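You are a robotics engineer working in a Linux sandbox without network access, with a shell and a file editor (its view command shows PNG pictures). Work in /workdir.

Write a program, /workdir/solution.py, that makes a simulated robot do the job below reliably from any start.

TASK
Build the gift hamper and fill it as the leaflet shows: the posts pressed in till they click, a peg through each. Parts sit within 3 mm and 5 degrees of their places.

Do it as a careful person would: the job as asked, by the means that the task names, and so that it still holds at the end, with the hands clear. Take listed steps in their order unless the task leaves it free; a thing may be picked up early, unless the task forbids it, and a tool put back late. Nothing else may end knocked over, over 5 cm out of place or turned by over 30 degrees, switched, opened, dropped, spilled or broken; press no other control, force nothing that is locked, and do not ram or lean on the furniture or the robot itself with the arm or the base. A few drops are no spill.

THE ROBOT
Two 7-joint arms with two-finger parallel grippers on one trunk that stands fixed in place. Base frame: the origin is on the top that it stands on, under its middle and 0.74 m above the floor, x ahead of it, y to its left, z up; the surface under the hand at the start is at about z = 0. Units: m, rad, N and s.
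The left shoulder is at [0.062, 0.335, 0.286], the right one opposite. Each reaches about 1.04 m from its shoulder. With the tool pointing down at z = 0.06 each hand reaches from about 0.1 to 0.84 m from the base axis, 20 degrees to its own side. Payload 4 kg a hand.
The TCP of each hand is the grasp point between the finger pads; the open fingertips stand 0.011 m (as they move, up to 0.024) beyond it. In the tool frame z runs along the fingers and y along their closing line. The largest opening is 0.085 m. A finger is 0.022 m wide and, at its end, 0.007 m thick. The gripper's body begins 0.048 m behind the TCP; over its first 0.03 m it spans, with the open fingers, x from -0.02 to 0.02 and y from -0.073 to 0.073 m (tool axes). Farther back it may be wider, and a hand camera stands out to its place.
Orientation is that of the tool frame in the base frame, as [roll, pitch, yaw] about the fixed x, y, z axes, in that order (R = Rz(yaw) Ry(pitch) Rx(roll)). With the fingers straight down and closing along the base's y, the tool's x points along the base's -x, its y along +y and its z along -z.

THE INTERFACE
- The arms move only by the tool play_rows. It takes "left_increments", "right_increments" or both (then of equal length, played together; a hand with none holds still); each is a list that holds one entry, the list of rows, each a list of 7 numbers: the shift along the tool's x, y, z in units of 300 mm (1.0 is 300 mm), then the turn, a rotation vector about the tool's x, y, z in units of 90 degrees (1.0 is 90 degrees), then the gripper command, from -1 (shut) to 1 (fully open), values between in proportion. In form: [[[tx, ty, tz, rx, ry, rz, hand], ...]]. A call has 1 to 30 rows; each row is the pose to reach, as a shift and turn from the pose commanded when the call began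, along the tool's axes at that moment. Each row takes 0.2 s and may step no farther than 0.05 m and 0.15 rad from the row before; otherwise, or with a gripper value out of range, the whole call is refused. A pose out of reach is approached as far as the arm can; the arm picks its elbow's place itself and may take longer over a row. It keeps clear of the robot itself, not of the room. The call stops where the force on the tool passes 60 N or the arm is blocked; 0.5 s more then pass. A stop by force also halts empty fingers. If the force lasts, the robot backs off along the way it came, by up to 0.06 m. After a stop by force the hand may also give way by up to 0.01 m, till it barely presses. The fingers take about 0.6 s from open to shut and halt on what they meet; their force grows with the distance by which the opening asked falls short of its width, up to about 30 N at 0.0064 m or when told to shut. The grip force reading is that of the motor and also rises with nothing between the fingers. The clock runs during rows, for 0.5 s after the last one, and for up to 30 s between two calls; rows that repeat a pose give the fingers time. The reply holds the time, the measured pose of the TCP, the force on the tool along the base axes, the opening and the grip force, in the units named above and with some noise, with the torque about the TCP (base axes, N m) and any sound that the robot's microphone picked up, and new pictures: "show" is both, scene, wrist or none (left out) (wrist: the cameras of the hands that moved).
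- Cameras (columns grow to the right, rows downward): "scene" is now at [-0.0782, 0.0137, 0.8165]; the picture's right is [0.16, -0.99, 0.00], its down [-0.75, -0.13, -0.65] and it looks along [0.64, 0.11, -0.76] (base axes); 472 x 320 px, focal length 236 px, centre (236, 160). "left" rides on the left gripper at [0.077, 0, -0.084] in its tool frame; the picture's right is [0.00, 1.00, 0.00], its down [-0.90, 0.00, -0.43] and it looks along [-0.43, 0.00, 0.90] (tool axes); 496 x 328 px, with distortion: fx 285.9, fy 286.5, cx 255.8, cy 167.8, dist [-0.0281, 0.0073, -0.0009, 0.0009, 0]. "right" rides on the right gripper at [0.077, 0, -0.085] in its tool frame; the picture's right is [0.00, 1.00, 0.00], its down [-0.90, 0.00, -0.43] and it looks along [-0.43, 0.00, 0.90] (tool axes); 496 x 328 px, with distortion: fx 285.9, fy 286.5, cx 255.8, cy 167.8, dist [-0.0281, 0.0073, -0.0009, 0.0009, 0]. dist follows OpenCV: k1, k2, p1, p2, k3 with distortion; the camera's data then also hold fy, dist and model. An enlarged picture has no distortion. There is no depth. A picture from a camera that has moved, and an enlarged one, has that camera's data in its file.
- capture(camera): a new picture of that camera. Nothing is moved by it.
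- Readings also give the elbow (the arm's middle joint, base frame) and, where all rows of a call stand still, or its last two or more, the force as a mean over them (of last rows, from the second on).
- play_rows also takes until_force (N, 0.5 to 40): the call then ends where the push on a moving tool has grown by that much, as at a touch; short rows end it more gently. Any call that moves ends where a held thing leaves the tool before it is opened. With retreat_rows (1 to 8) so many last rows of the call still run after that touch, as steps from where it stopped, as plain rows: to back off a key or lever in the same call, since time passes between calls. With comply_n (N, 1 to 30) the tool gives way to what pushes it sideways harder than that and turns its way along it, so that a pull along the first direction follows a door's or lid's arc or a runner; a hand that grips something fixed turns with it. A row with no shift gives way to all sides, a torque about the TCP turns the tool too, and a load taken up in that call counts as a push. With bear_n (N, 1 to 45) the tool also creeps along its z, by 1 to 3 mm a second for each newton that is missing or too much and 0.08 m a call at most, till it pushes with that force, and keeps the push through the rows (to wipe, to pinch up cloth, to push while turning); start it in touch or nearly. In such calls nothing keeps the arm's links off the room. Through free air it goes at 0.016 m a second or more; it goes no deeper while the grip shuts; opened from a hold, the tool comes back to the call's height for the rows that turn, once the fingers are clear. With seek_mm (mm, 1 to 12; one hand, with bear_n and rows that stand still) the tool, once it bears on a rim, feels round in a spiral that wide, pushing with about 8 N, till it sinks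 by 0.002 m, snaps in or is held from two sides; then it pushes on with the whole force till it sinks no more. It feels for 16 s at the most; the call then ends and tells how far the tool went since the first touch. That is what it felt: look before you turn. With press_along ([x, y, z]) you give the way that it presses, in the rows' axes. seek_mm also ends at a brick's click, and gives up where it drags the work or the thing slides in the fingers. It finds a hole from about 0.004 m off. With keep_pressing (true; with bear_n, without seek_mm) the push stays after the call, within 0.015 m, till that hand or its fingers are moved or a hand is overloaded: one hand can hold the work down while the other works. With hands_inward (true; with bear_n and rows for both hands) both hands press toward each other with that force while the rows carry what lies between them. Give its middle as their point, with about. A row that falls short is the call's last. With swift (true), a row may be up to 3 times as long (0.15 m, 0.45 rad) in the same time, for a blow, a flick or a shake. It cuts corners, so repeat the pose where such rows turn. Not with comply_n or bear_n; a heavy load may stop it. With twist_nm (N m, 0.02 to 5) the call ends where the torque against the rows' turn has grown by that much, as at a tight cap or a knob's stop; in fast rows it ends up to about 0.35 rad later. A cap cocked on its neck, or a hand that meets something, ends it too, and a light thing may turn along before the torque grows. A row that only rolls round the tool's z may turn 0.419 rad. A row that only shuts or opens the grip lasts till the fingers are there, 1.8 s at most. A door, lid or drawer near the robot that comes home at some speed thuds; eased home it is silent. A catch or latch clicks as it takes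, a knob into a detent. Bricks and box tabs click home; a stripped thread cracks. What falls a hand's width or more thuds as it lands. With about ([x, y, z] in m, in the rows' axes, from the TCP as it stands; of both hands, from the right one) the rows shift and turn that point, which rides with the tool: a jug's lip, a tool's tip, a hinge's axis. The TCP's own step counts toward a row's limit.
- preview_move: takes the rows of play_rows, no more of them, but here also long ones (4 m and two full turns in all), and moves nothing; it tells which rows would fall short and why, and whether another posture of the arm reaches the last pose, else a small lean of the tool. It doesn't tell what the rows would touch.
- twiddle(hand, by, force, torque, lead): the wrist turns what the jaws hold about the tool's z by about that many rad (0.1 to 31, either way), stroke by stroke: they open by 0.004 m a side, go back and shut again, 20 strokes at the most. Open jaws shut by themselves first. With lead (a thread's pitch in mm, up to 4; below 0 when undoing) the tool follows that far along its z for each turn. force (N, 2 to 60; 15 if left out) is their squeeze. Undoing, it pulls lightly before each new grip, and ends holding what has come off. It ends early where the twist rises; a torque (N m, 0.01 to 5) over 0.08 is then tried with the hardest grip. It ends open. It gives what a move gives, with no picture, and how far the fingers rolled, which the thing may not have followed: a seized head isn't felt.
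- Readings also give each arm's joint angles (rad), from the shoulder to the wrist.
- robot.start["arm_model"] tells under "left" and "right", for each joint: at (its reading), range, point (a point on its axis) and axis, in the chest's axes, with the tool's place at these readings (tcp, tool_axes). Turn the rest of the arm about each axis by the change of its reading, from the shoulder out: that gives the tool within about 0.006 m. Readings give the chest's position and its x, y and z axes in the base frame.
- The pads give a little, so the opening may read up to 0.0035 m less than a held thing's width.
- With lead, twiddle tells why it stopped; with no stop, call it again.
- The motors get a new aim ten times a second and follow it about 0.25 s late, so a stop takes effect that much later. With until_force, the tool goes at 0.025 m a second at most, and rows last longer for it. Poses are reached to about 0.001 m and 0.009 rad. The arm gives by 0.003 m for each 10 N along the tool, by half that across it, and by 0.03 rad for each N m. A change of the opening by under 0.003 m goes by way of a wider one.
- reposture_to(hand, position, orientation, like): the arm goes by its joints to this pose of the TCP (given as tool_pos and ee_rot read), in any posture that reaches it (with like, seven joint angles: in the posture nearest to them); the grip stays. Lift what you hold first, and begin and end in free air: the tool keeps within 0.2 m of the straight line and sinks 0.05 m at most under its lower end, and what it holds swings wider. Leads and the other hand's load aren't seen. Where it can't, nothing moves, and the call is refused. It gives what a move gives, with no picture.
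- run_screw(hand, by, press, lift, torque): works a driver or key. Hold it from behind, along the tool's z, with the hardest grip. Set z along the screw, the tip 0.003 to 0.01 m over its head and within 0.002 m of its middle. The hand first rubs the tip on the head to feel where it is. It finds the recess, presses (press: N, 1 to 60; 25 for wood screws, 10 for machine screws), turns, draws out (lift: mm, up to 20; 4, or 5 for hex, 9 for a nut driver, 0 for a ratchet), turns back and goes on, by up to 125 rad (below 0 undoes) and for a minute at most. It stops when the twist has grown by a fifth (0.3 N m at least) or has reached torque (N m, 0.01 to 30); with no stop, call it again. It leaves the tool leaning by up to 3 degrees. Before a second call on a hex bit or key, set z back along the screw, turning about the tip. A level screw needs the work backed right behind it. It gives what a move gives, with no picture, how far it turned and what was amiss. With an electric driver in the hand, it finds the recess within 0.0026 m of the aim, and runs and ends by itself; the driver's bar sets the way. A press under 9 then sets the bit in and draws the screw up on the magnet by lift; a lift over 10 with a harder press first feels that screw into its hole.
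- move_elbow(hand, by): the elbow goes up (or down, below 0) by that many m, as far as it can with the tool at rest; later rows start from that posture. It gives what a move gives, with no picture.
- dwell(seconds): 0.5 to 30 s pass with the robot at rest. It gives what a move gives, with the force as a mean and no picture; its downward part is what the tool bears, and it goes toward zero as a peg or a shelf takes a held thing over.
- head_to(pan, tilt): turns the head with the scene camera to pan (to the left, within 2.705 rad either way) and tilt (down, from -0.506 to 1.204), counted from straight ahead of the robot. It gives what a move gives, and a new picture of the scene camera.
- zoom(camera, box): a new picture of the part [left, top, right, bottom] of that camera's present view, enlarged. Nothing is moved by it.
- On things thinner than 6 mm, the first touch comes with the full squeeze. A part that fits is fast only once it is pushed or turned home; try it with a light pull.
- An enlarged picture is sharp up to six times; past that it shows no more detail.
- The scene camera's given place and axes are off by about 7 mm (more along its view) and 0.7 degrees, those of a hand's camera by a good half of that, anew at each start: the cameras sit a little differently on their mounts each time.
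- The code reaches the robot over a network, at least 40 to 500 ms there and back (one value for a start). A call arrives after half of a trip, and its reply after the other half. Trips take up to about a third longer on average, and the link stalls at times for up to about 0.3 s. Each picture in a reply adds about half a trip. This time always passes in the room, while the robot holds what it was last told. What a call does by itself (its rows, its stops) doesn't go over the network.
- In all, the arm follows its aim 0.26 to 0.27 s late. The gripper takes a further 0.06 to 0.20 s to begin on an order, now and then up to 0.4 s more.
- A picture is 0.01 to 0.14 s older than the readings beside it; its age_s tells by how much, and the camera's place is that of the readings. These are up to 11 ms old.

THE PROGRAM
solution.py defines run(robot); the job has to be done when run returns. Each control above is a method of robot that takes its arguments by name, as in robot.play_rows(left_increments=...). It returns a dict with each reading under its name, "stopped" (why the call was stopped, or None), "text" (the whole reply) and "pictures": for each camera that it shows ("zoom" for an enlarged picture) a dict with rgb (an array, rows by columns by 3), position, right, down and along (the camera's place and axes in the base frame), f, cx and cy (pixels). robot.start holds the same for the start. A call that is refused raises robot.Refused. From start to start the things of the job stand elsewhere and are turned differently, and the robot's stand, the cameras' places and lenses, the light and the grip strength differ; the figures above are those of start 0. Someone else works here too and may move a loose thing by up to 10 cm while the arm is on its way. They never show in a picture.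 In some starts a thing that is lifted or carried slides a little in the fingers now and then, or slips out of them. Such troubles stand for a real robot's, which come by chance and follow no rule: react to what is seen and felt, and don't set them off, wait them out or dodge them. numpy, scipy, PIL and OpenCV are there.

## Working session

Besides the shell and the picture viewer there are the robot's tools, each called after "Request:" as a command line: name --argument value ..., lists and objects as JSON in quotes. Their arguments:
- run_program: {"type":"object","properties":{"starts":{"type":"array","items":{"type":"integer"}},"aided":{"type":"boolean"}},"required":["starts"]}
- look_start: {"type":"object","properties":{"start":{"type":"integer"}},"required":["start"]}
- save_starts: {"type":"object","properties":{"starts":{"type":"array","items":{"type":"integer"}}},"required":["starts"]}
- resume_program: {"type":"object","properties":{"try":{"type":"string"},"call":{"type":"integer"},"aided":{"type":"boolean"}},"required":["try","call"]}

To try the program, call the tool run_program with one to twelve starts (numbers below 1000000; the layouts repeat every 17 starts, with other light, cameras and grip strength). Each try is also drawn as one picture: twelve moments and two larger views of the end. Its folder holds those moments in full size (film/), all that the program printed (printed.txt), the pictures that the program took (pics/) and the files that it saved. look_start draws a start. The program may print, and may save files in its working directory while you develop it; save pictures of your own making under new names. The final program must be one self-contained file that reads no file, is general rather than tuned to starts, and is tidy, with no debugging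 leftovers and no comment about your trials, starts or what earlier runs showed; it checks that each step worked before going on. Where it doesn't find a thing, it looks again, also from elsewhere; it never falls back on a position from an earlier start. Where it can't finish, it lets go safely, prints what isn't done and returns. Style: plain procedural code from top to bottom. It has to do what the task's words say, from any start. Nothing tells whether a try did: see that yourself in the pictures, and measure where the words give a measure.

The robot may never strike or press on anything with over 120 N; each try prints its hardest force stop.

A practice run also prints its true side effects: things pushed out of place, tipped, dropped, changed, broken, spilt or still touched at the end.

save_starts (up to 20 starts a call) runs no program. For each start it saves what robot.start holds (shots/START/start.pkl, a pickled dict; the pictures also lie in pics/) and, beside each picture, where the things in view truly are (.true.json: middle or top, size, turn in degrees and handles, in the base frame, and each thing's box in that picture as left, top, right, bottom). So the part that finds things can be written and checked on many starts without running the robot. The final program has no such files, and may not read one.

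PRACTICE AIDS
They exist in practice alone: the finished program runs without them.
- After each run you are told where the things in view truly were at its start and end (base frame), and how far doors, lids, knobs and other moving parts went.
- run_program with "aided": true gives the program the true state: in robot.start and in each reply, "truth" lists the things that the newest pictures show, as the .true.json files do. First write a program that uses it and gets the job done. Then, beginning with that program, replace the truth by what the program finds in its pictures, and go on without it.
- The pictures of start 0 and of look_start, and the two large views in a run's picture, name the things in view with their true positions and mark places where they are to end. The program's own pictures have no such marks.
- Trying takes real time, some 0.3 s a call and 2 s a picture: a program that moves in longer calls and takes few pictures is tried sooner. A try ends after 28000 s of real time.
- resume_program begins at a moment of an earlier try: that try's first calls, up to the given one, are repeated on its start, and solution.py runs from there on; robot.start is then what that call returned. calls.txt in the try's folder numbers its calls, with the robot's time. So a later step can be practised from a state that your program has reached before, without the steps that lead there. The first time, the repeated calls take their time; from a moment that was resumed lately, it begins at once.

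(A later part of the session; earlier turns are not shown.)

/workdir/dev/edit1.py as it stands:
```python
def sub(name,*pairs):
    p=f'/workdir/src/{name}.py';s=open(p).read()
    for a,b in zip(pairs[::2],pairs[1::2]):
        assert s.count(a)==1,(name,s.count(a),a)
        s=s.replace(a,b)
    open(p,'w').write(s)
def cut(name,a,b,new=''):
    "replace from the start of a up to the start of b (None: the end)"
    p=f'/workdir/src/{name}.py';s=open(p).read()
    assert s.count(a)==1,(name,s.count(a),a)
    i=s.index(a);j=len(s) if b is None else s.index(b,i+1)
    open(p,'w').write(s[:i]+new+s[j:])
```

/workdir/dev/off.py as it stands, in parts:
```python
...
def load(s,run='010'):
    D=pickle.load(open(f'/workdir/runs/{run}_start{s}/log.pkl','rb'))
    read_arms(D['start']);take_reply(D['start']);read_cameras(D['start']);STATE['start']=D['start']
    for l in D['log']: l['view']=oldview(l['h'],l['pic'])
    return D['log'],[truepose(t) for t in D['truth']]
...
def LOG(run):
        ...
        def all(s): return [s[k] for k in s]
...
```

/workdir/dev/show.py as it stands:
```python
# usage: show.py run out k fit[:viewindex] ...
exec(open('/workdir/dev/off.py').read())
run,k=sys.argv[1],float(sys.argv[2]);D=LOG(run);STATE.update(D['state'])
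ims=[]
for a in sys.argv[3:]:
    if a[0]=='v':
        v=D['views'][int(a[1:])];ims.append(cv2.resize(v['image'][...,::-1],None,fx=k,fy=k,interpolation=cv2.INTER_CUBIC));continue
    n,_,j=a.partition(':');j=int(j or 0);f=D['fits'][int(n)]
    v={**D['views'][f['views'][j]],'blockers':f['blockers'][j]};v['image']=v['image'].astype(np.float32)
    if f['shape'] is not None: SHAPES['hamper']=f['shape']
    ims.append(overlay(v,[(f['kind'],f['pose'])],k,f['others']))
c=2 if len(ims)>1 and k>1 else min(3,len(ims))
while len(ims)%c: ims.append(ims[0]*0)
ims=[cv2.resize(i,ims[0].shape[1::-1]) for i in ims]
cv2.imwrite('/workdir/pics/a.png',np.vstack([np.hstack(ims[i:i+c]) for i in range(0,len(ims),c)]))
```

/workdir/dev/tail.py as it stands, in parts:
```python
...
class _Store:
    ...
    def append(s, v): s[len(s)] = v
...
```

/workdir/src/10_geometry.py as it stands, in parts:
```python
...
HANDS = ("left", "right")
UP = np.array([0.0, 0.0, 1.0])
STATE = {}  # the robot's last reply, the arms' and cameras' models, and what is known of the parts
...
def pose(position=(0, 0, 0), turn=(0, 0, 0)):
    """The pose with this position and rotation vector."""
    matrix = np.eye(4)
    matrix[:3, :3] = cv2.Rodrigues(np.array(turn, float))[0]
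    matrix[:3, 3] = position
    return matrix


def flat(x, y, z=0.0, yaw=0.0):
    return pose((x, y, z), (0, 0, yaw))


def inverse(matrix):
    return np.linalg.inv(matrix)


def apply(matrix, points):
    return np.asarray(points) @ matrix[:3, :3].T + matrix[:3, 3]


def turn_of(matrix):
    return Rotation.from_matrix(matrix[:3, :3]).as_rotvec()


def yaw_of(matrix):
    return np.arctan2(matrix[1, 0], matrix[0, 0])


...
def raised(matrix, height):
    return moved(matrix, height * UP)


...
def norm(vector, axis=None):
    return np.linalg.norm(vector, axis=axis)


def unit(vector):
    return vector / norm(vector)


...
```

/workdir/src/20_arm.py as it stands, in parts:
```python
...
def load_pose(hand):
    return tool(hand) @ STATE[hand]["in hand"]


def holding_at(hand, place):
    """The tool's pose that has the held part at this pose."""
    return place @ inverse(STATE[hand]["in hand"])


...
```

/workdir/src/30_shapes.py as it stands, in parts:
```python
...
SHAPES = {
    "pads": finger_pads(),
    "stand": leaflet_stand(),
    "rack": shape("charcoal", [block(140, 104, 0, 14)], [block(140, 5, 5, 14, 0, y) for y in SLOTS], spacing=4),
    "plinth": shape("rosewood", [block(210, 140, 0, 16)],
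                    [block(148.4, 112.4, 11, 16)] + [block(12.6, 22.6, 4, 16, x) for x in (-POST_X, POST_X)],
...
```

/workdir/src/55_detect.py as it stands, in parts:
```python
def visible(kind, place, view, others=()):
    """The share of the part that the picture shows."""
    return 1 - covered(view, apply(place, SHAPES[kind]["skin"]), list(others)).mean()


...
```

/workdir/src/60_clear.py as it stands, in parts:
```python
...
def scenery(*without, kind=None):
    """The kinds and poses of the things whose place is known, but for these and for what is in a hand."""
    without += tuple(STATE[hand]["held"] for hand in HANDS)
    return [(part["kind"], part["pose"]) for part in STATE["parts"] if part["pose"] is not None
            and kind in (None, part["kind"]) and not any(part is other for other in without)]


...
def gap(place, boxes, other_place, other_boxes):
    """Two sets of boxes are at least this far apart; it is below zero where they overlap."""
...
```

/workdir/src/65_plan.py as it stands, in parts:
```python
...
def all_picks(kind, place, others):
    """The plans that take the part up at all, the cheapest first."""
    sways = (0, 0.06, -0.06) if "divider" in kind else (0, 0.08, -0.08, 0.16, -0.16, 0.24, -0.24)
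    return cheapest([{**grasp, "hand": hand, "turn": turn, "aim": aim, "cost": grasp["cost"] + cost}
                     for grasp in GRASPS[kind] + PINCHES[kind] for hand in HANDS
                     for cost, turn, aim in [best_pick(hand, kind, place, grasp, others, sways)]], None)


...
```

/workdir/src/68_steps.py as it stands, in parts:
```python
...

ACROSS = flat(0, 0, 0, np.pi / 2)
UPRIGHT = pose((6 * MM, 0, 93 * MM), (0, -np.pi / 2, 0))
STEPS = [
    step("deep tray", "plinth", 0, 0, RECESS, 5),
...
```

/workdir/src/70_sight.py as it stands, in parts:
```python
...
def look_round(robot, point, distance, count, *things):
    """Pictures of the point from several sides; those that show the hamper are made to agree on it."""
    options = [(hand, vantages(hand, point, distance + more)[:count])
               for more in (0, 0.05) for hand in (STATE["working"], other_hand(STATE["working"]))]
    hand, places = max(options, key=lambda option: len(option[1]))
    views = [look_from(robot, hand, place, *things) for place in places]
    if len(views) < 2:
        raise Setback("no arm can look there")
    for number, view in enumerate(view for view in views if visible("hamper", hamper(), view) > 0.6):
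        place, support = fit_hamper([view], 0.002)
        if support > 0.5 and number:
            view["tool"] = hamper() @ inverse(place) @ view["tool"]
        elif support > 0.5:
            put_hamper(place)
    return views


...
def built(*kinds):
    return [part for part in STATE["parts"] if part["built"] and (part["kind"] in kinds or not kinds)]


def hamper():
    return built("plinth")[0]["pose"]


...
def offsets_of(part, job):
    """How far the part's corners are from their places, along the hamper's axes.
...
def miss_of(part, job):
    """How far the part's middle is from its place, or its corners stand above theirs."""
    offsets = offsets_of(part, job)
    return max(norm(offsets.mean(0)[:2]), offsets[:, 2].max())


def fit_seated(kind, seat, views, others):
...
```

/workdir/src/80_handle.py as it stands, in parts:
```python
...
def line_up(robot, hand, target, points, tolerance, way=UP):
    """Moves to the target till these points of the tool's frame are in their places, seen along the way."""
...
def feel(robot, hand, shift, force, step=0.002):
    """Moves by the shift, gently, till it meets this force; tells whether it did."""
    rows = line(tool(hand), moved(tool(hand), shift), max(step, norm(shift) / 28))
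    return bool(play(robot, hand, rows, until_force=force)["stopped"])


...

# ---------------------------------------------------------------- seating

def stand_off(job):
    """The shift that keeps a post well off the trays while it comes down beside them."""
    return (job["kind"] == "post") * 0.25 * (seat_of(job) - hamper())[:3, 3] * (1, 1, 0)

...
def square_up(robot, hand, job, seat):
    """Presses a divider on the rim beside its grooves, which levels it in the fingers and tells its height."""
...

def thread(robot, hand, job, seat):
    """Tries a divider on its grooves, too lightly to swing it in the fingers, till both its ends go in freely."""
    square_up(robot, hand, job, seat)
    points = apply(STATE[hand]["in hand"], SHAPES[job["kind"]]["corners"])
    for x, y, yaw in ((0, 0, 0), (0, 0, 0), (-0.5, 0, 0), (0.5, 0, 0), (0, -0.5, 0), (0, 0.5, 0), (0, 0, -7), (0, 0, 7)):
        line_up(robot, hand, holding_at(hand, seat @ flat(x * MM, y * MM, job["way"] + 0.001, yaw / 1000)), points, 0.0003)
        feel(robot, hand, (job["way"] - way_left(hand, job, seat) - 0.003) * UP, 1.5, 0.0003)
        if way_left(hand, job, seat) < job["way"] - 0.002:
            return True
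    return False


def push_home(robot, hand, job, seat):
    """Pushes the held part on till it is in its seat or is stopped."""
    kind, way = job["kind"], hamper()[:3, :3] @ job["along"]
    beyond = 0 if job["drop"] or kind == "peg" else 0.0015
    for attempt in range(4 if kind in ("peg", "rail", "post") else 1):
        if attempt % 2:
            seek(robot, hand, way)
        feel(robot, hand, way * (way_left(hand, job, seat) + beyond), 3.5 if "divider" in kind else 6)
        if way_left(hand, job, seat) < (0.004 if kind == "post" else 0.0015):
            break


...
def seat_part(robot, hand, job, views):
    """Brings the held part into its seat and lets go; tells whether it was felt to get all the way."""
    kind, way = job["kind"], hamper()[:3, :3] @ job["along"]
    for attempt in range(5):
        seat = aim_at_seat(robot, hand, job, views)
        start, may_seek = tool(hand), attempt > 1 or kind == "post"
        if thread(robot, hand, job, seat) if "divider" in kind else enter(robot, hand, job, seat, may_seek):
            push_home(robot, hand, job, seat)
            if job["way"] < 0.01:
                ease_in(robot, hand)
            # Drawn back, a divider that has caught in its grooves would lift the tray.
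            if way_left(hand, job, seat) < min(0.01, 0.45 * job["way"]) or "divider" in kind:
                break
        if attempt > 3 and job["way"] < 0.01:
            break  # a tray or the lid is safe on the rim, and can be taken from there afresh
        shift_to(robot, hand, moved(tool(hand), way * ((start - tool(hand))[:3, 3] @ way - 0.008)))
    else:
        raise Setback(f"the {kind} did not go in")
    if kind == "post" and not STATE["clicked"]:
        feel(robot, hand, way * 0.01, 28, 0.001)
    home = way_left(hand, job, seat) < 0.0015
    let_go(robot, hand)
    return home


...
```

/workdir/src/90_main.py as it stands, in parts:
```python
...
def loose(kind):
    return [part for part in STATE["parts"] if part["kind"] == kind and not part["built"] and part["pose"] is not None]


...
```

```bash
cd /workdir && export OMP_NUM_THREADS=1 OPENBLAS_NUM_THREADS=1; cat > dev/t32.py <<'E'
# threading tries in the divider's axes, with the force and torque
exec(open('/workdir/dev/off.py').read())
R=[]
for run in sys.argv[1:]:
    try: D=LOG(run)
    except Exception: continue
    calls=D['calls'].all() if hasattr(D['calls'],'all') else D['calls'];del D
    P=lambda r,h: pose(r[h+'_tool_pos'],Rotation.from_euler('xyz',r[h+'_ee_rot']).as_rotvec())
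    for k,(name,kw,r) in enumerate(calls[:-3]):
        if kw.get('until_force')==7 and r['stopped']:
            h='left' if 'left_increments' in kw else 'right';rim=P(r,h)[2,3]
            row=np.array(calls[k+2][1].get(h+'_increments',[[[0]*7]])[0][-1]);nom=P(calls[k+1][2],h)@pose(row[:3]*0.3,row[3:6]*np.pi/2)
            ay=unit(nom[:3,1]*(1,1,0));ax=np.cross(ay,-UP)
            tries=[];j=k+2;ok=False
            while j<len(calls) and calls[j][1].get('until_force') not in (7,5,3):
                if calls[j][1].get('until_force')==1.5:
                    rr=calls[j][2];r0=calls[j-1][2];p=P(rr,h);d=(p-nom)[:3,3]*1000;F=np.array(rr[h+'_force']);T=np.array(rr[h+'_ft_torque'])
                    tries.append((d@ax,d@ay,-turn_of(p@inverse(nom))[2]*1000,(p[2,3]-rim)*1000,bool(rr['stopped']),F[2],T@ay,F@ax,F@ay,T[2]))
                if calls[j][1].get('until_force')==3.5:
                    ok=True;p=P(calls[j][2],h);d=(p-nom)[:3,3]*1000;end=(d@ax,d@ay,-turn_of(p@inverse(nom))[2]*1000,(p[2,3]-rim)*1000);break
                j+=1
            R.append((run,k,h,ok,tries,end if ok else None))
pickle.dump(R,open('/tmp/thread2.pkl','wb'))
E
python3 dev/t32.py 020_start122 020_start126 020_start124 020_start110 020_start103 019_start10{1,2,4,5,6,7,9}; python3 - <<'E'
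import pickle,numpy as np
R=pickle.load(open('/tmp/thread2.pkl','rb'))
for run,k,h,ok,tries,end in R:
    if run[-3:] in('122','126') and len(tries)>2:
        print(run[-3:],k,int(ok),' '.join(f"({x:.1f},{y:.1f},{a:.0f}|{z:.1f}{'' if s else '*'} F{fz:.1f} T{ty*100:.0f})" for x,y,a,z,s,fz,ty,*_ in tries),None if end is None else np.round(end,1))
E
```

```text
122 61 0 (-0.1,-0.3,2|-1.2* F0.5 T-6) (-0.3,0.5,2|-1.3 F-0.7 T3) (-0.5,0.5,3|-1.4 F-0.2 T0) (0.9,-0.4,1|-1.7* F1.4 T-3) (0.7,0.7,4|-0.9 F0.5 T6) (-0.1,-0.3,-3|-1.6 F-1.0 T-2) (0.3,-0.2,5|-1.8 F0.1 T-3) (-0.7,0.4,-10|-1.1 F0.9 T-4) None
122 134 0 (-0.0,0.2,-5|-1.3 F1.0 T-0) (0.1,0.4,2|-1.8 F0.0 T0) (-1.5,-0.8,-3|-0.6 F-0.3 T-3) (-0.3,0.8,-3|-1.1 F0.3 T-2) (-0.0,0.7,-3|-1.6 F0.8 T-3) (1.1,-1.0,-4|-1.2 F0.4 T-2) (-0.3,1.0,11|-0.4 F0.1 T6) (-0.3,0.1,-3|-1.2 F0.3 T-2) None
122 201 0 (-0.2,1.1,-1|-0.1 F-0.7 T-1) (-0.1,0.1,-1|-1.3 F0.5 T-3) (0.2,-0.4,-4|-0.5 F-0.1 T-0) (0.5,-0.7,-4|-0.7 F1.4 T5) (0.8,0.4,5|-1.0 F0.9 T6) (-0.4,-0.7,3|-0.9 F-0.2 T2) (0.1,0.0,8|-1.0 F0.2 T-4) (0.1,-0.1,-8|-0.8 F0.3 T4) None
122 278 0 (-0.4,-0.0,5|-1.2 F-0.4 T-3) (0.2,-0.4,4|-1.8 F-0.2 T-1) (-0.1,-0.7,5|-1.5 F0.4 T-3) (-0.0,-0.4,-4|-1.3 F-0.2 T1) (0.1,0.5,-4|-1.7* F0.7 T-4) (0.3,-0.4,4|-1.9 F0.5 T-4) (-0.8,0.1,5|-0.7 F-0.3 T-0) (0.0,1.0,-4|-1.2 F1.1 T-2) None
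122 338 0 (0.0,0.5,3|-1.3 F1.5 T8) (0.3,0.1,-3|-1.8 F0.6 T-1) (-0.5,0.4,4|-0.8 F0.9 T0) (-0.2,1.3,3|-0.4 F0.7 T3) (0.0,0.7,-2|-1.4 F-0.3 T-1) (0.1,-0.2,-2|-1.4 F-0.6 T3) (-0.1,-0.3,7|-1.3 F-0.4 T1) (-0.1,0.1,-7|-1.6 F0.2 T-3) None
122 622 0 (0.5,-0.1,-1|-1.4 F0.1 T5) (0.8,-0.1,-1|-1.4 F0.0 T1) (0.9,-0.1,-1|-1.4 F0.9 T2) (0.3,0.1,-2|-1.0 F-0.2 T0) (0.2,-0.8,-1|-0.8 F0.5 T-4) (-0.5,1.3,-1|0.2 F0.6 T-6) (0.0,-0.9,7|-1.0 F0.2 T1) (0.1,-0.2,-4|-1.0 F0.3 T1) None
122 668 0 (0.6,0.3,-0|-0.7 F1.0 T5) (0.5,-0.2,-0|-1.3 F0.2 T-3) (0.0,-0.5,1|-0.9 F0.8 T-2) (-0.8,0.2,1|-0.3 F1.3 T-5) (0.3,-0.7,-0|-1.2 F1.1 T1) (0.4,0.7,-0|-0.7 F0.2 T0) (0.2,0.2,9|-0.5 F-0.2 T1) (0.2,-0.6,-7|-1.3 F0.1 T-0) None
122 712 0 (0.4,0.4,-4|-0.6 F0.3 T-6) (0.1,0.2,-3|-1.1 F1.4 T-6) (0.3,0.1,1|-1.2 F0.7 T1) (-0.1,-0.2,0|-0.7 F-1.3 T1) (0.4,-0.7,0|-1.2 F0.5 T-4) (0.1,-0.6,0|-1.0 F1.3 T2) (0.2,0.1,7|-0.9 F1.3 T3) (0.2,0.1,-4|-1.0 F0.7 T-1) None
122 815 1 (-0.2,0.5,-3|-0.8 F0.8 T-4) (-0.3,0.5,-3|-1.3 F0.3 T-0) (1.3,0.0,-2|-2.0* F-0.2 T-2) [  1.8  -0.2  -4.  -31.8]
126 96 0 (-0.4,0.5,-4|-1.1 F0.3 T-4) (-0.3,-0.6,-3|-1.3 F0.0 T-3) (-0.1,0.4,2|-1.5 F-0.3 T-2) (-0.9,-0.2,2|-0.9 F0.7 T-2) (0.1,-0.1,2|-1.5* F-0.4 T-1) (-0.8,-0.6,2|-0.8 F-0.6 T-3) (-0.2,0.2,5|-1.4 F-0.7 T1) (-0.5,0.3,-7|-1.0 F0.6 T-0) None
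126 366 0 (-1.1,1.6,-2|0.1 F0.1 T-3) (0.2,-0.6,5|-1.5 F0.0 T4) (1.1,0.8,-4|-0.4 F0.3 T-2) (-1.4,-0.2,5|-0.9 F1.1 T3) (0.5,-0.8,-1|-1.4 F0.8 T4) (0.3,-0.1,-1|-1.0 F0.0 T2) (-1.0,0.1,8|-0.7 F0.5 T0) (0.4,0.5,-9|-0.5 F-0.6 T0) None
126 430 0 (1.2,0.0,4|-0.5 F0.4 T4) (-0.2,0.5,-5|-0.2 F-0.4 T-2) (1.0,0.1,-1|-0.9 F0.0 T-3) (-0.5,1.0,1|-0.3 F-0.3 T-8) (-1.1,-1.8,-1|-1.0 F0.2 T-1) (0.6,1.0,-1|-0.3 F0.4 T2) (0.9,0.8,6|-0.7 F0.3 T2) (0.8,0.8,-10|-0.5 F0.3 T-4) None
126 495 0 (-1.4,0.5,-2|-0.1 F1.0 T0) (0.3,0.3,-4|-0.6 F0.2 T-2) (0.3,0.0,-4|-0.9 F0.3 T-4) (-0.7,0.2,-4|-1.0 F-0.2 T-1) (-0.8,-0.3,1|-1.5 F0.8 T5) (1.5,0.7,1|-0.2 F0.9 T4) (0.3,0.0,10|-0.7 F0.8 T1) (-0.6,-0.5,-7|-1.3 F-0.5 T-3) None
126 564 0 (0.9,0.6,-1|-0.5 F0.0 T-4) (1.2,-0.6,-2|-0.8 F0.3 T0) (0.5,-0.5,-1|-1.1 F0.2 T-2) (-0.3,0.2,-1|-0.7 F0.9 T-4) (1.1,0.4,-1|-0.6 F0.5 T-1) (0.4,1.4,-1|0.2 F-1.1 T-2) (1.6,0.5,6|-0.3 F0.6 T-1) (-0.7,-0.9,-10|-1.8 F0.8 T-2) None
126 630 1 (0.2,0.8,-0|-0.6 F0.5 T1) (0.4,-0.2,-0|-1.5 F0.2 T0) (0.3,-0.3,-0|-2.0 F0.7 T1) [-0.1 -0.4 -0.2 -2.8]
```

```bash
cd /workdir && export OMP_NUM_THREADS=1 OPENBLAS_NUM_THREADS=1; cat > /tmp/t.py <<'E'
import pickle,numpy as np
R=pickle.load(open('/tmp/thread2.pkl','rb'))
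R=[r for r in R if len(r[4])>=4]
print(len(R))
rng=np.random.default_rng(0);N=20000
H=rng.normal(size=(N,4))*(0.7,0.7,4,0.35)
def model(t,half,sx,sy,cx,cy,C):
    x=np.abs(t[0]-H[:,0]);y=np.abs(t[1]-H[:,1])+np.abs(t[2]-H[:,2])*half
    dx=np.where(x<0.5,9,np.clip(C-sx*(x-0.5),cx,9));dy=np.where(y<0.5,9,np.clip(C-sy*(y-0.5),cy,9))
    return np.minimum(dx,dy)
def ll(sx,sy,cx,cy,C,s=0.3,show=False):
    tot=0
    for run,k,h,ok,tries,end in R:
        w=np.zeros(N)
        for t in tries:
            m=model(t,0.065,sx,sy,cx,cy,C);d=-t[3]+H[:,3]
            if t[4] and d.mean()<2.5: p=np.exp(-0.5*((d-m)/s)**2)/s/2.5
            else: p=1/(1+np.exp(-(m-d)/s*1.7))
            w+=np.log(0.93*p+0.07/3)
        tot+=np.log(np.exp(w-w.max()).mean())+w.max()
        if show:
            p=np.exp(w-w.max());print(run[-3:],k,ok,(p@H/p.sum()).round(2))
    return tot
for a in [(1,1,0,0,2),(1,1,0,0,1.5),(1,1,0.5,0,2),(0,0,0,0,1.1),(2,2,0.5,0.5,2),(0.5,0.5,0,0,1.5),(0.5,0.5,0,0,2),(0.7,0.7,0,0,1.8),(0,1,0,0,1.4),(1,0,0,0,1.4),(0.5,1,0,0,1.8),(1,0.5,0,0,1.8),(1,1,0,0,2.4),(0.7,0.7,0,0,2.2)]:
    print(a,round(ll(*a),1),round(ll(*a,s=0.2),1))
ll(0.7,0.7,0,0,1.8,show=True)
E
python3 /tmp/t.py
```

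```text
33
(1, 1, 0, 0, 2) -156.5 -140.4
(1, 1, 0, 0, 1.5) -163.5 -148.5
(1, 1, 0.5, 0, 2) -155.7 -139.5
(0, 0, 0, 0, 1.1) -210.5 -259.0
(2, 2, 0.5, 0.5, 2) -182.1 -180.2
(0.5, 0.5, 0, 0, 1.5) -161.8 -170.2
(0.5, 0.5, 0, 0, 2) -185.3 -192.9
(0.7, 0.7, 0, 0, 1.8) -155.0 -148.9
(0, 1, 0, 0, 1.4) -183.2 -186.9
(1, 0, 0, 0, 1.4) -196.6 -215.7
(0.5, 1, 0, 0, 1.8) -166.4 -163.4
(1, 0.5, 0, 0, 1.8) -163.3 -159.1
(1, 1, 0, 0, 2.4) -176.3 -161.8
(0.7, 0.7, 0, 0, 2.2) -177.6 -171.8
122 61 False [ 0.53 -0.64 -0.34 -0.15]
122 134 False [ 0.65 -0.09 -1.08  0.1 ]
122 201 False [-0.18  0.11  2.38  0.35]
122 278 False [ 0.95 -0.07  0.32 -0.11]
122 338 False [ 0.41 -0.54 -2.93 -0.04]
122 622 False [ 0.93 -0.23  1.78  0.25]
122 668 False [ 0.65 -0.96 -2.16  0.28]
122 712 False [ 0.32 -0.26  0.44  0.26]
126 96 False [ 0.78 -0.02  0.4   0.07]
126 366 False [-0.09 -1.11  0.08  0.16]
126 430 False [-0.17 -0.91  1.78  0.26]
126 495 False [-0.36 -1.06  0.66  0.22]
126 564 False [-0.32 -1.12 -1.98  0.22]
124 90 True [-0.19  0.61  0.66 -0.1 ]
124 267 True [ 0.27  0.82  2.71 -0.22]
124 331 False [-0.06  1.09  3.28  0.06]
124 387 True [-0.34  0.55 -2.35 -0.01]
110 95 True [-0.58  0.19 -1.16 -0.01]
110 266 True [ 0.27 -0.86 -3.54  0.21]
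101 45 False [ 0.25 -0.47 -4.96  0.19]
101 119 True [ 0.13 -0.38 -6.05  0.03]
102 132 False [-0.96 -0.05  1.64 -0.13]
102 366 False [-1.61  0.12  0.5   0.32]
102 408 True [-0.7  -0.11  0.32 -0.2 ]
105 52 True [ 0.19 -0.65  0.32 -0.01]
105 122 False [ 1.34 -0.21 -2.47  0.17]
105 185 False [ 0.78 -0.7  -0.77  0.04]
105 468 True [ 0.39 -0.61  0.34  0.15]
105 532 True [ 0.71 -0.75 -0.06  0.24]
107 94 True [-0.77 -0.02  0.37 -0.27]
109 54 False [ 0.19 -1.08  1.12  0.39]
109 136 False [-0.17  0.35 -4.67  0.12]
109 232 True [-0.28 -0.35 -3.03  0.09]
```

```bash
cd /workdir && export OMP_NUM_THREADS=1 OPENBLAS_NUM_THREADS=1; python3 dev/show.py 020_start122 2 43:2 43:0 v70 v491
```

```text
(no output)
```

View /workdir/pics/a.png

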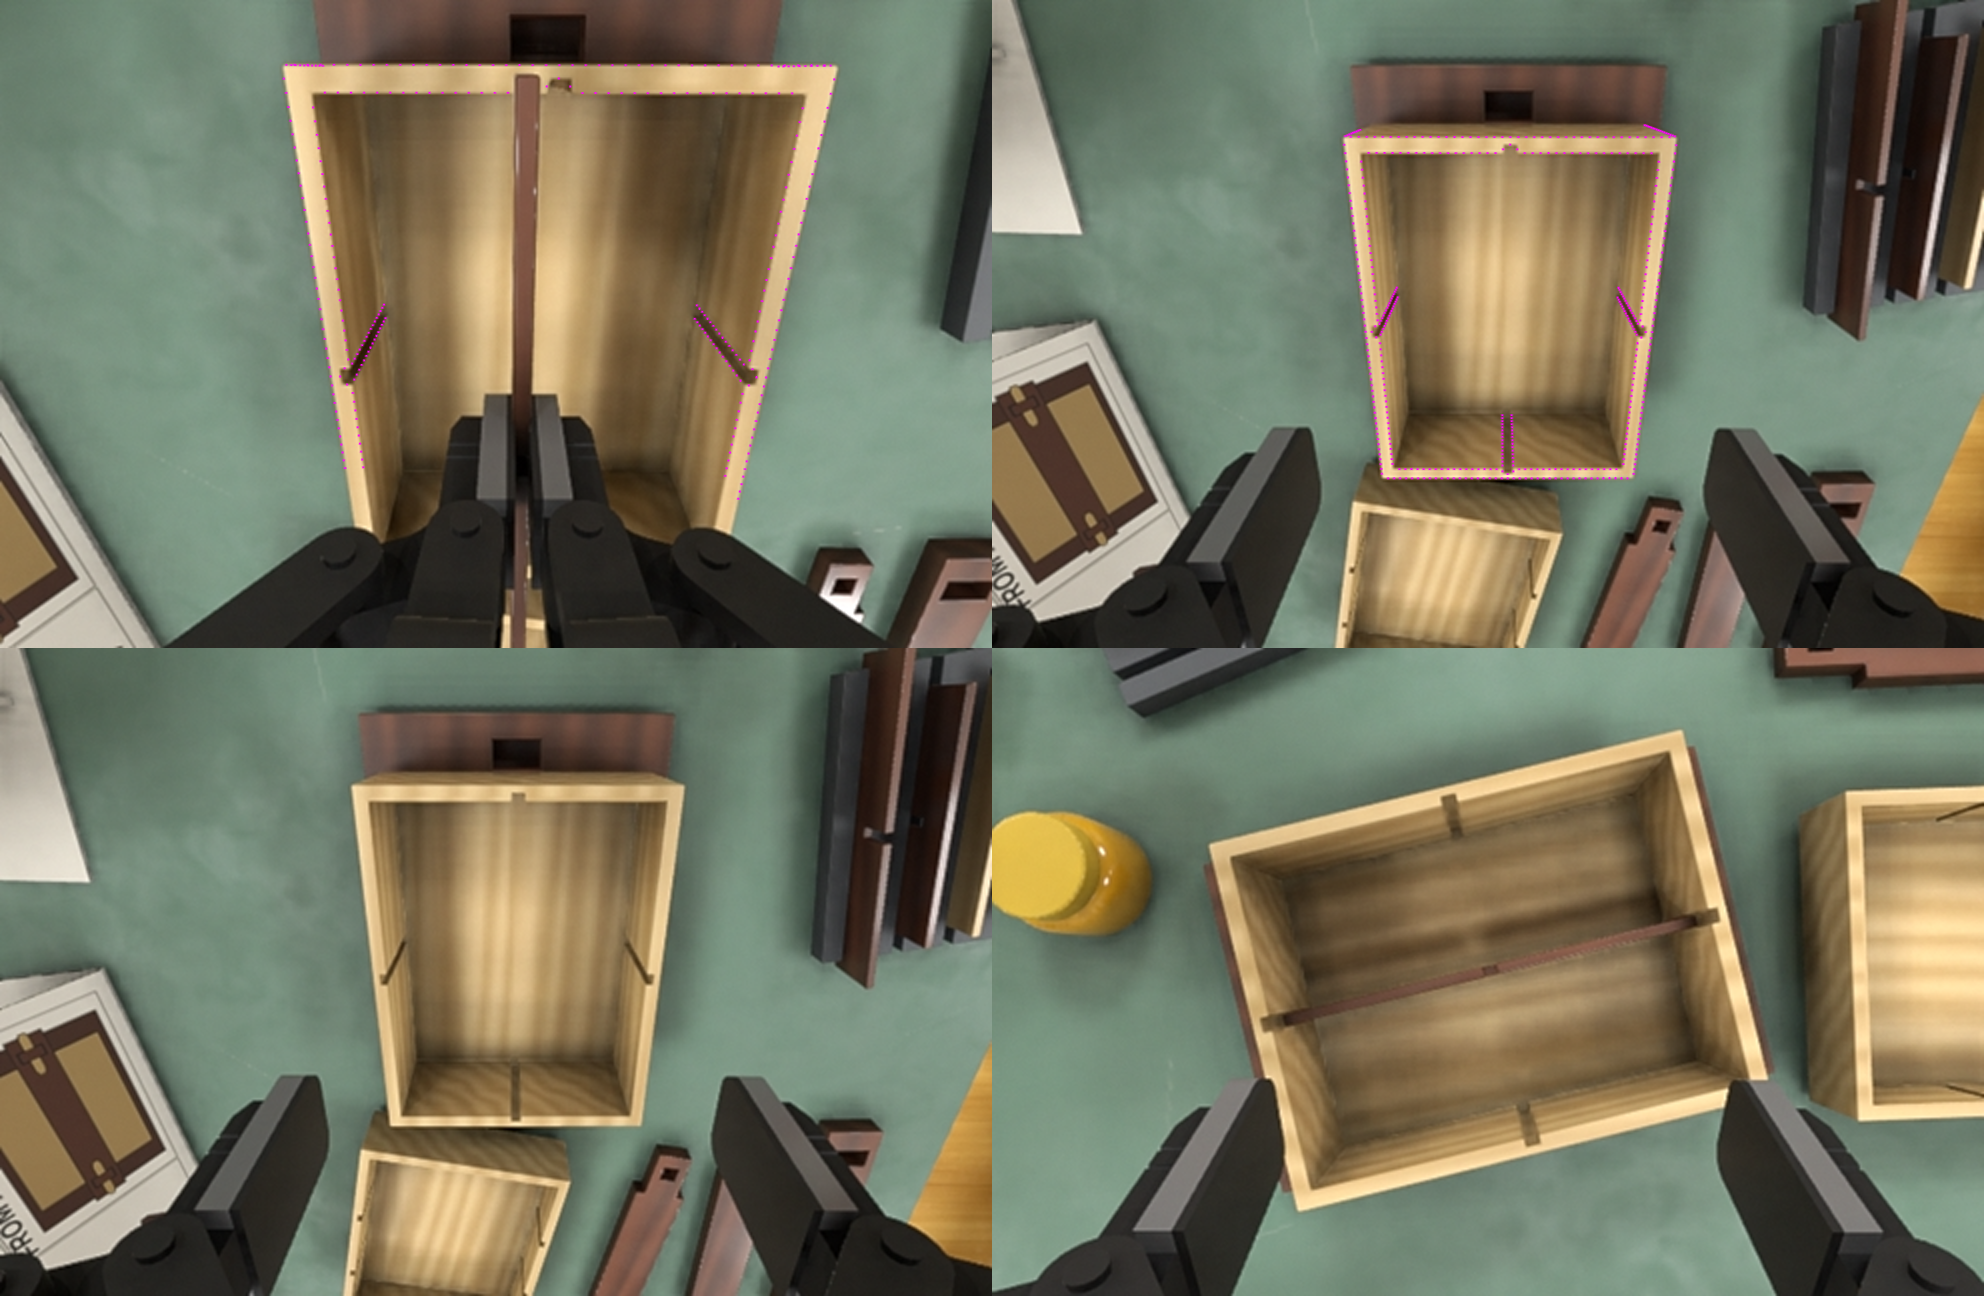

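```bash
cd /workdir && export OMP_NUM_THREADS=1 OPENBLAS_NUM_THREADS=1; cat > /tmp/t2.py <<'E'
exec(open('/workdir/dev/off.py').read())
A=[]
for run in ['020_start122','020_start126','020_start124','019_start105','019_start109','019_start102']:
    D=LOG(run);calls=D['calls'].all() if hasattr(D['calls'],'all') else D['calls'];del D
    P=lambda r,h: pose(r[h+'_tool_pos'],Rotation.from_euler('xyz',r[h+'_ee_rot']).as_rotvec())
    for k,(name,kw,r) in enumerate(calls):
        if kw.get('until_force')==1.5:
            h='left' if 'left_increments' in kw else 'right'
            d=(P(r,h)-P(calls[k-1][2],h))[:3,3]*1000;n=1
            while 'until_force' not in calls[k-n][1]: n+=1
            A.append((*d,turn_of(P(r,h)@inverse(P(calls[k-1][2],h)))[2]*1000,n-1,r['time']-calls[k-1][2]['time'],calls[k-1][2]['time']-calls[k-n][2]['time'],int(run[-3:])))
A=np.array(A);print(len(A),A.mean(0).round(2),A.std(0).round(2))
for r in np.unique(A[:,-1]): B=A[A[:,-1]==r];print(r,len(B),B.mean(0).round(2),B.std(0).round(2))
E
python3 /tmp/t2.py; cat > /tmp/t3.py <<'E'
import numpy as np
rng=np.random.default_rng(1)
def off(t,G): return np.maximum(np.abs(t[0]-G[...,0]),np.abs(t[1]-G[...,1])+np.abs(t[2]-G[...,2]))-0.5
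def trial(mode,land,bias):
    T=rng.normal(size=4)*(bias,bias,0.2,0.25);C=rng.uniform(1.6,2.2)
    Z=np.random.default_rng(0).normal(size=(6000,4));G=Z*(0.8,0.8,0.25,0.3);b=np.zeros(len(G));hist=[]
    for n in range(40):
        if mode=='fixed': aim=np.array([(0,0,0),(0,0,0),(-.5,0,0),(.5,0,0),(0,-.5,0),(0,.5,0),(0,0,-.45),(0,0,.45)][n%8])
        elif mode=='mean': w=np.exp(b-b.max());aim=(w@G/w.sum())[:3]
        elif mode=='map': aim=G[(b-0.5*(Z**2).sum(1)).argmax(),:3]*(n>0)
        elif mode=='deep': aim=max(hist,key=lambda h:h[1])[0]*(1,1,0) if hist else np.zeros(3)
        elif mode=='soft':
            if hist: w=np.exp(np.array([h[1] for h in hist])/0.3);aim=w@np.array([h[0] for h in hist])/w.sum()*(1,1,0.3)*1.3
            else: aim=np.zeros(3)
        elif mode=='rand': aim=rng.normal(size=3)*(1,1,0)*min(0.7,0.12*n)
        t=aim+rng.normal(size=3)*(land,land,0.2)
        o=off(t,T)
        if o<0.05: return n+1
        d=max(0,C-o)+T[3]+rng.normal()*0.2;hist.append((t,d))
        o=off(t,G);b+=np.log(0.03+(o>0)*np.exp(-0.5*((d-G[:,3]-np.maximum(0,1.9-o))/0.3)**2))
    return 41
for land,bias in ((0.45,0.6),(0.45,0.9),(0.3,0.6),(0.6,0.6)):
  for m in ('fixed','rand','deep','soft','mean','map'):
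    r=np.array([trial(m,land,bias) for _ in range(400)]);print(land,bias,m,r.mean().round(1),(r>12).mean(),(r>24).mean(),(r>40).mean())
E
python3 /tmp/t3.py
```

```text
233 [  0.13  -0.04  -2.17   0.15   6.11   2.91   7.53 116.95] [0.51 0.52 0.86 1.13 2.79 0.59 3.55 9.09]
102.0 24 [  0.13  -0.13  -2.24   0.25   5.71   3.02   7.48 102.  ] [0.51 0.56 0.95 0.97 2.99 0.57 3.92 0.  ]
105.0 35 [  0.17   0.03  -2.28  -0.12   5.89   2.85   6.83 105.  ] [0.56 0.64 0.99 1.28 2.38 0.67 2.76 0.  ]
109.0 27 [  0.08   0.08  -2.04   0.44   6.26   2.5    6.03 109.  ] [0.34 0.3  1.09 0.95 2.84 0.67 2.72 0.  ]
122.0 71 [  0.15  -0.    -2.16   0.16   6.15   3.02   8.43 122.  ] [0.44 0.49 0.67 0.88 2.98 0.46 4.09 0.  ]
124.0 27 [  0.06  -0.07  -2.58   0.19   5.56   3.43   7.7  124.  ] [0.46 0.37 0.65 0.55 2.64 0.34 3.64 0.  ]
126.0 49 [  0.14  -0.13  -1.89   0.1    6.63   2.68   7.49 126.  ] [0.66 0.6  0.81 1.58 2.64 0.5  2.96 0.  ]
0.45 0.6 fixed 9.6 0.2475 0.1225 0.08
0.45 0.6 rand 10.1 0.275 0.135 0.0625
0.45 0.6 deep 10.4 0.3 0.1075 0.05
0.45 0.6 soft 16.9 0.46 0.32 0.215
0.45 0.6 mean 4.8 0.0325 0.0 0.0
0.45 0.6 map 4.2 0.0175 0.0 0.0
0.45 0.9 fixed 18.8 0.4975 0.3625 0.295
0.45 0.9 rand 16.4 0.4475 0.305 0.205
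0.45 0.9 deep 14.0 0.4225 0.185 0.0825
0.45 0.9 soft 20.8 0.56 0.4175 0.31
0.45 0.9 mean 6.2 0.055 0.0 0.0
0.45 0.9 map 5.9 0.065 0.01 0.0075
0.3 0.6 fixed 10.8 0.2725 0.1725 0.11
0.3 0.6 rand 9.9 0.2625 0.1175 0.0775
0.3 0.6 deep 11.6 0.3225 0.15 0.085
0.3 0.6 soft 17.4 0.4425 0.3475 0.2975
0.3 0.6 mean 4.8 0.0275 0.0 0.0
0.3 0.6 map 3.6 0.0 0.0 0.0
0.6 0.6 fixed 11.0 0.275 0.1525 0.0725
0.6 0.6 rand 10.7 0.2825 0.1225 0.0625
0.6 0.6 deep 10.6 0.31 0.105 0.03
0.6 0.6 soft 17.9 0.5 0.335 0.235
0.6 0.6 mean 5.9 0.085 0.0 0.0
0.6 0.6 map 5.4 0.0575 0.0 0.0
```

```bash
cd /workdir && export OMP_NUM_THREADS=1 OPENBLAS_NUM_THREADS=1; cat > /tmp/e.py <<'E'
exec(open('/workdir/dev/edit1.py').read())
cut('80_handle','def thread(','def push_home(','''def thread(robot, hand, job, seat):
    """Tries a divider on its grooves, too lightly to swing it in the fingers, till both its ends go in freely.
    Its lower edges are bevelled, so the depth at which it is stopped tells how far it is from the grooves."""
    square_up(robot, hand, job, seat)
    bounds, rim = SHAPES[job["kind"]]["corners"], raised(seat, job["way"])
    guesses = np.random.default_rng(0).normal(size=(8000, 4)) * (0.0008, 0.0008, 0.0003, 0.004)  # x, y, z, yaw
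    weights = np.ones(len(guesses))
    for _ in range(14):
        x, y, _, yaw = np.average(guesses, 0, weights)
        line_up(robot, hand, holding_at(hand, rim @ flat(x, y, 0.001, yaw)), apply(STATE[hand]["in hand"], bounds), 0.0005)
        stopped = feel(robot, hand, ((rim - load_pose(hand))[2, 3] - 0.005) * UP, 1.5, 0.0003)
        at = inverse(rim) @ load_pose(hand)
        if at[2, 3] < -0.0028:
            return True
        along, across, depth, turn = (guesses - (*at[:3, 3], yaw_of(at))).T
        overlap = np.maximum(np.abs(along), np.abs(across) + np.abs(turn) * bounds[:, 0].max()) - GROOVE_PLAY
        weights *= 0.03 + stopped * (overlap > 0) * np.exp(-0.5 * ((depth - np.maximum(0, BEVEL - overlap)) / 0.0003) ** 2)
    return False


''')
sub('80_handle','''# ---------------------------------------------------------------- seating
''','''# ---------------------------------------------------------------- seating

GROOVE_PLAY, BEVEL = 0.0005, 0.0019  # of a divider: how far it can shift in its grooves, and how high its bevel is

''')
sub('70_sight','''    for number, view in enumerate(view for view in views if visible("hamper", hamper(), view) > 0.6):
''','''    for number, view in enumerate(view for view in views if visible("hamper", hamper(), view, scenery(*built())) > 0.6):
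''','''    """How far the part's middle is from its place, or its corners stand above theirs."""
    offsets = offsets_of(part, job)
    return max(norm(offsets.mean(0)[:2]), offsets[:, 2].max())
''','''    """How far the part's middle is from its place, or its corners stand above theirs.
    A tray or the lid is only down when it is in its place, so its height counts for more."""
    offsets = offsets_of(part, job)
    return max(norm(offsets.mean(0)[:2]) * (0.55 if nests(job) else 1), offsets[:, 2].max())
''')
sub('68_steps','''

ACROSS =''','''

def nests(job):
    return "tray" in job["kind"] or job["kind"] == "lid"


ACROSS =''')
sub('80_handle','''            if job["way"] < 0.01:
''','''            if nests(job):
''','attempt > 3 and job["way"] < 0.01','attempt > 3 and nests(job)')
E
python3 /tmp/e.py; cat src/55_detect.py | sed -n 1,97p; grep -v "^   #" runs/020_start108/log.txt | grep -v "fit\[\|lined" | sed -n '/STEP 1 /,$p' | cut -c1-150 | sed -n 1,50p
```

```text
def visible(kind, place, view, others=()):
    """The share of the part that the picture shows."""
    return 1 - covered(view, apply(place, SHAPES[kind]["skin"]), list(others)).mean()


def stands_out(kind, place, view):
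    """The share of the table just round the part that has another colour than the part."""
    bounds = apply(place, SHAPES[kind]["corners"]) - place[:3, 3]
    hull = cv2.convexHull(bounds[:, :2].astype(np.float32))[:, 0]
    rim = np.concatenate([np.linspace(a, b, 8) + 0.005 * (b - a)[::-1] * (1, -1) / (norm(b - a) + 1e-9)
                          for a, b in zip(hull, np.roll(hull, -1, 0))])
    points = np.c_[rim + place[:2, 3], np.zeros(len(rim))]
    places = pixels(view, points[~covered(view, points, [(kind, place)])])[None]
    return 1 - colours_at(share(view, SHAPES[kind]["colour"]), places).mean() if places.size else 1.0


def judge(kind, place, views, others):
    """Fits the part to each view that shows it; returns the best pose and the mean merit."""
    fits = []
    for view in views:
        weight = visible(kind, place, view, others)
        if weight > 0.5:
            seen, support = fit(kind, place, [view], level(0.003, 0.03), others)
            merit = support * colour_match(kind, seen, view, others) * stands_out(kind, seen, view) ** 0.5
            fits.append((merit, weight ** 3, seen))
    if not fits:
        return place, 0.0
    merits, weights, places = zip(*fits)
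    return places[np.argmax(np.multiply(merits, weights))], np.average(merits, weights=weights)


def overlap(first, second):
    depth = -gap(first[1], SHAPES[first[0]]["boxes"], second[1], SHAPES[second[0]]["boxes"])
    return depth > (0.03 if second[0] == "stand" else 0.004)


def candidates(kind, views, count, known):
    """Places on the table where such a part may lie, each with its merit."""
    found = []
    for view in views:
        for place in likely_places(kind, view, known, count):
            if not any(overlap((kind, place), other) for other in known):
                turns = (0, np.pi) if kind == "post" else (0,)
                place, support = max((fit(kind, place @ flat(0, 0, 0, turn), [view], level(0.005, 0.06), known)
                                      for turn in turns), key=lambda result: result[1])
                if (support * colour_match(kind, place, view, known) > 0.25
                        and all(apart(place, other)[0] > 0.004 for _, other, _ in found)):
                    found.append((kind, *judge(kind, place, views, known)))
    return found


def in_slot(kind, place, views):
    """The pose and merit of such a divider in this slot of the rack."""
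    fits = []
    for view in views:
        if visible(kind, place, view) > 0.8:
            seen, support = fit(kind, place, [view], (0.003, 0.0015, 0, 0, 0, 0.015), scenery(kind="rack"), place)
            fits.append((seen, support * colour_match(kind, seen, view, scenery(kind="rack"))))
    return (max(fits, key=lambda result: result[1])[0], np.mean([merit for _, merit in fits])) if fits else (place, 0)


def missing_parts():
    """The parts whose place is not known, and that should stand as they were laid out."""
    return [part for part in STATE["parts"] if part["pose"] is None and part["lost at"] is None]


def detect_dividers(views):
    """Shares the missing dividers out among the rack's slots."""
    missing = [part for part in missing_parts() if "divider" in part["kind"]]
    for _, rack in scenery(kind="rack") if missing else ():
        slots = [rack @ flat(0, y * MM, 5 * MM) for y in SLOTS]
        slots = [slot for slot in slots if all(
            apart(slot, place)[0] > 0.013 for kind, place in scenery() if "divider" in kind)]
        fits = [[in_slot(part["kind"], slot, views) for slot in slots] for part in missing]
        for row, column in zip(*linear_sum_assignment([[-merit for _, merit in row] for row in fits])):
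            if fits[row][column][1] > 0.25:
                missing[row]["pose"] = fits[row][column][0]


def detect(views, kinds):
    """Gives the missing parts of these kinds the best places that do not overlap a known thing."""
    wanted = [part["kind"] for part in missing_parts() if part["kind"] in kinds]
    found = [candidate for kind in sorted(set(wanted))
             for candidate in candidates(kind, views, 2 + wanted.count(kind), scenery())]
    for kind, place, merit in sorted(found, key=lambda candidate: -candidate[2]):
        missing = [part for part in missing_parts() if part["kind"] == kind]
        if missing and merit > (0.2 if kind == "rack" else 0.3) and not any(
                overlap((kind, place), other) or apart(place, other[1])[0] < 0.004 for other in scenery()):
            missing[0]["pose"] = place


def new_part(kind, place=None):
    return {"kind": kind, "pose": place, "built": False, "lost at": None, "doubted": False}


STEP 1 long divider call 79 cpu 38
 > choose long divider cpu 38
 > overview cpu 38
 > take long divider left cost=0.0 open=13 grasp=[ 0.  0. 39.] [3141.6    0.     0. ] cpu 38
 LOAD moved 0.1mm 2mrad [ 0.02 -0.1   0.11] [-0.5 -0.2 -2.1]
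 > seat_part long divider cpu 38
 > aim_at_seat long divider cpu 38
 LOAD moved 0.1mm 1mrad [-0.04 -0.03 -0.  ] [0.  0.1 1.1]
 LOAD moved 0.0mm 0mrad [-0.   -0.    0.01] [ 0.  -0.   0.2]
 > thread long divider cpu 39
 > square_up long divider cpu 39
 ! SETBACK in square_up the divider did not meet the rim
 ! SETBACK in thread the divider did not meet the rim
 ! SETBACK in seat_part the divider did not meet the rim
 > recover cpu 39
 > put_aside cpu 39
 > set_down cpu 39
 LOAD moved 0.1mm 0mrad [-0.06 -0.01  0.03] [ 0.1 -0.  -0.2]
 > let_go cpu 40
  missing before []
 > survey cpu 40
  missing after []
STEP 1 long divider call 136 cpu 42
 > choose long divider cpu 42
 ! SETBACK in choose no way was found to bring the long divider to its place
 > recover cpu 50
  missing before []
 > survey cpu 50
  missing after []
STEP 1 long divider call 151 cpu 51
 > choose long divider cpu 51
 ! SETBACK in choose no way was found to bring the long divider to its place
 > recover cpu 59
  missing before []
 > survey cpu 59
  missing after []
STEP 1 long divider call 164 cpu 61
 > choose long divider cpu 61
 ! SETBACK in choose no way was found to bring the long divider to its place
 > recover cpu 70
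  missing before []
 > survey cpu 70
  missing after []
STEP 1 long divider call 179 cpu 72
 > choose long divider cpu 72
 ! SETBACK in choose no way was found to bring the long divider to its place
 > recover cpu 80
  missing before []
 > survey cpu 80
  missing after []
```

```bash
cd /workdir && export OMP_NUM_THREADS=1 OPENBLAS_NUM_THREADS=1; cat > /tmp/t.py <<'E'
exec(open('/workdir/dev/off.py').read())
for run in ('020_start108','020_start112'):
    D=LOG(run)
    for i in list(D['choices'])[:4]:
        n,job,st=D['choices'][i];STATE.update(pickle.loads(st));STATE['reply']={h+'_opening':0.085 for h in HANDS}
        if job['kind']!='long divider': continue
        for p in loose(job['kind']):
            print(run,n,p['pose'][:3,3].round(3),turn_of(p['pose']).round(2),'hamper',hamper()[:3,3].round(3),round(yaw_of(hamper()),2))
            picks=all_picks(p['kind'],p['pose'],scenery(p));print(len(picks),[(q['hand'],round(q['cost'],1)) for q in picks[:5]])
            print([(k,round(gap(p['pose'],SHAPES[p['kind']]['boxes'],o,SHAPES[k]['boxes']),3)) for k,o in scenery(p) if gap(p['pose'],SHAPES[p['kind']]['boxes'],o,SHAPES[k]['boxes'])<0.02])
E
python3 /tmp/t.py; sed -n '/put_aside/,/missing before/p' runs/020_start108/log.txt | head -24 | cut -c1-170; grep -n "def lies_flat" -A8 src/*.py; ls runs/020_start108/film
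```

```text
020_start108 79 [0.692 0.163 0.005] [ 0.   -0.    1.39] hamper [ 0.567  0.131 -0.   ] 1.61
156 [('left', np.float64(0.0)), ('left', np.float64(0.0)), ('left', np.float64(0.5)), ('left', np.float64(0.5)), ('left', np.float64(0.5))]
[('rack', np.float64(-0.0))]
020_start108 136 [0.613 0.147 0.   ] [0.   0.   1.57] hamper [0.567 0.131 0.   ] 1.61
0 []
[('plinth', np.float64(-0.011)), ('deep tray', np.float64(-0.009))]
020_start108 151 [0.613 0.147 0.   ] [0.   0.   1.57] hamper [ 0.567  0.131 -0.   ] 1.61
0 []
[('plinth', np.float64(-0.011)), ('deep tray', np.float64(-0.009))]
020_start112 93 [0.684 0.105 0.005] [ 0.   -0.    1.61] hamper [ 0.555  0.12  -0.   ] 1.57
214 [('left', np.float64(0.0)), ('left', np.float64(0.0)), ('left', np.float64(0.5)), ('left', np.float64(0.5)), ('left', np.float64(0.5))]
[('rack', np.float64(-0.0))]
020_start112 152 [0.61  0.114 0.   ] [0.   0.   1.57] hamper [ 0.555  0.12  -0.   ] 1.57
0 []
[('plinth', np.float64(-0.011)), ('deep tray', np.float64(-0.005))]
020_start112 167 [0.61  0.114 0.   ] [0.   0.   1.57] hamper [ 0.555  0.12  -0.   ] 1.57
0 []
[('plinth', np.float64(-0.011)), ('deep tray', np.float64(-0.005))]
 > put_aside cpu 39
 > set_down cpu 39
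   #116 t=223 l n=16  [612.7 145.5 129. ] F [-0.5, 0.2, 0.1] T [0.01, 0.02, 0.01] o=3.9/28 j3=1.86 left hand out of reach, approached as far as the arm can: row 2 (row 2:
   #117 t=224 l move_elbow {'by': 0.1} [612.6 145.4 129.2] F [-0.4, -0.4, 0.4] T [0.01, -0.02, 0.02] o=3.9/29 j3=1.84 left hand out of reach, approached as far as the arm
   #118 zoom left [0, 0, 496, 328]
  fit[44] long divider v[118] su=0.92 col=0.90 d=[-0.08 -0.14  0.14] [-0.4 -0.2 -1. ] at [612.9 145.4  90.2]
  fit[45] long divider v[118] su=0.92 col=0.90 d=[ 0.05 -0.13  0.57] [-0.7 -0.  -1.5] at [613.1 145.5  90.7]
  fit[46] long divider v[118] su=0.92 col=0.90 d=[ 0.09 -0.13  0.7 ] [-0.6 -0.1 -1.5] at [613.1 145.5  90.8]
 LOAD moved 0.1mm 0mrad [-0.06 -0.01  0.03] [ 0.1 -0.  -0.2]
   #119 t=225 l n=17  [611.6 146.5 127.9] F [0.4, -0.6, -0.5] T [0.01, 0.0, -0.04] o=3.9/28 j3=1.84 left hand out of reach, approached as far as the arm can: row 1 (row 1
   #120 t=228 l n=11 {'until_force': 3} [611.7 146.5 112.4] F [-0.3, 1.3, 0.2] T [-0.01, -0.01, -0.01] o=3.9/28 j3=1.78
 > let_go cpu 40
   #121 t=229 l n=1  [611.7 146.5 112.5] F [-2.0, -0.1, 0.2] T [0.02, -0.01, -0.02] o=8.0/0 j3=1.78
   #122 t=231 l n=5  [610.3 147.6 151.8] F [-0.2, 0.5, 0.1] T [0.03, -0.03, 0.01] o=8.0/0 j3=2.04 left hand out of reach, approached as far as the arm can: row 5 (row 5: 
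  missing before []
src/57_locate.py:156:def lies_flat(kind, place):
src/57_locate.py-157-    return np.abs(place[2, :3]).max() > 0.99999 and underside(kind, place) < 0.006
src/57_locate.py-158-
src/57_locate.py-159-
src/57_locate.py-160-def label_shown(place, views):
src/57_locate.py-161-    """How clearly the views show a bar's label on the top that it has in this pose."""
src/57_locate.py-162-    points = apply(place, np.mgrid[-10:11:4, -10:11:4, 24:25].reshape(3, -1).T * MM)
src/57_locate.py-163-    return sum(colours_at(share(view, "white"), pixels(view, points)[None]).mean() - 0.25
src/57_locate.py-164-               for view in views if unit(eye(view)[:3, 3] - points[0]) @ place[:3, 2] > 0.2)
00_0s.png
01_26s.png
02_78s.png
03_96s.png
04_119s.png
05_141s.png
06_184s.png
07_216s.png
08_255s.png
09_302s.png
10_399s.png
11_466s.png
```

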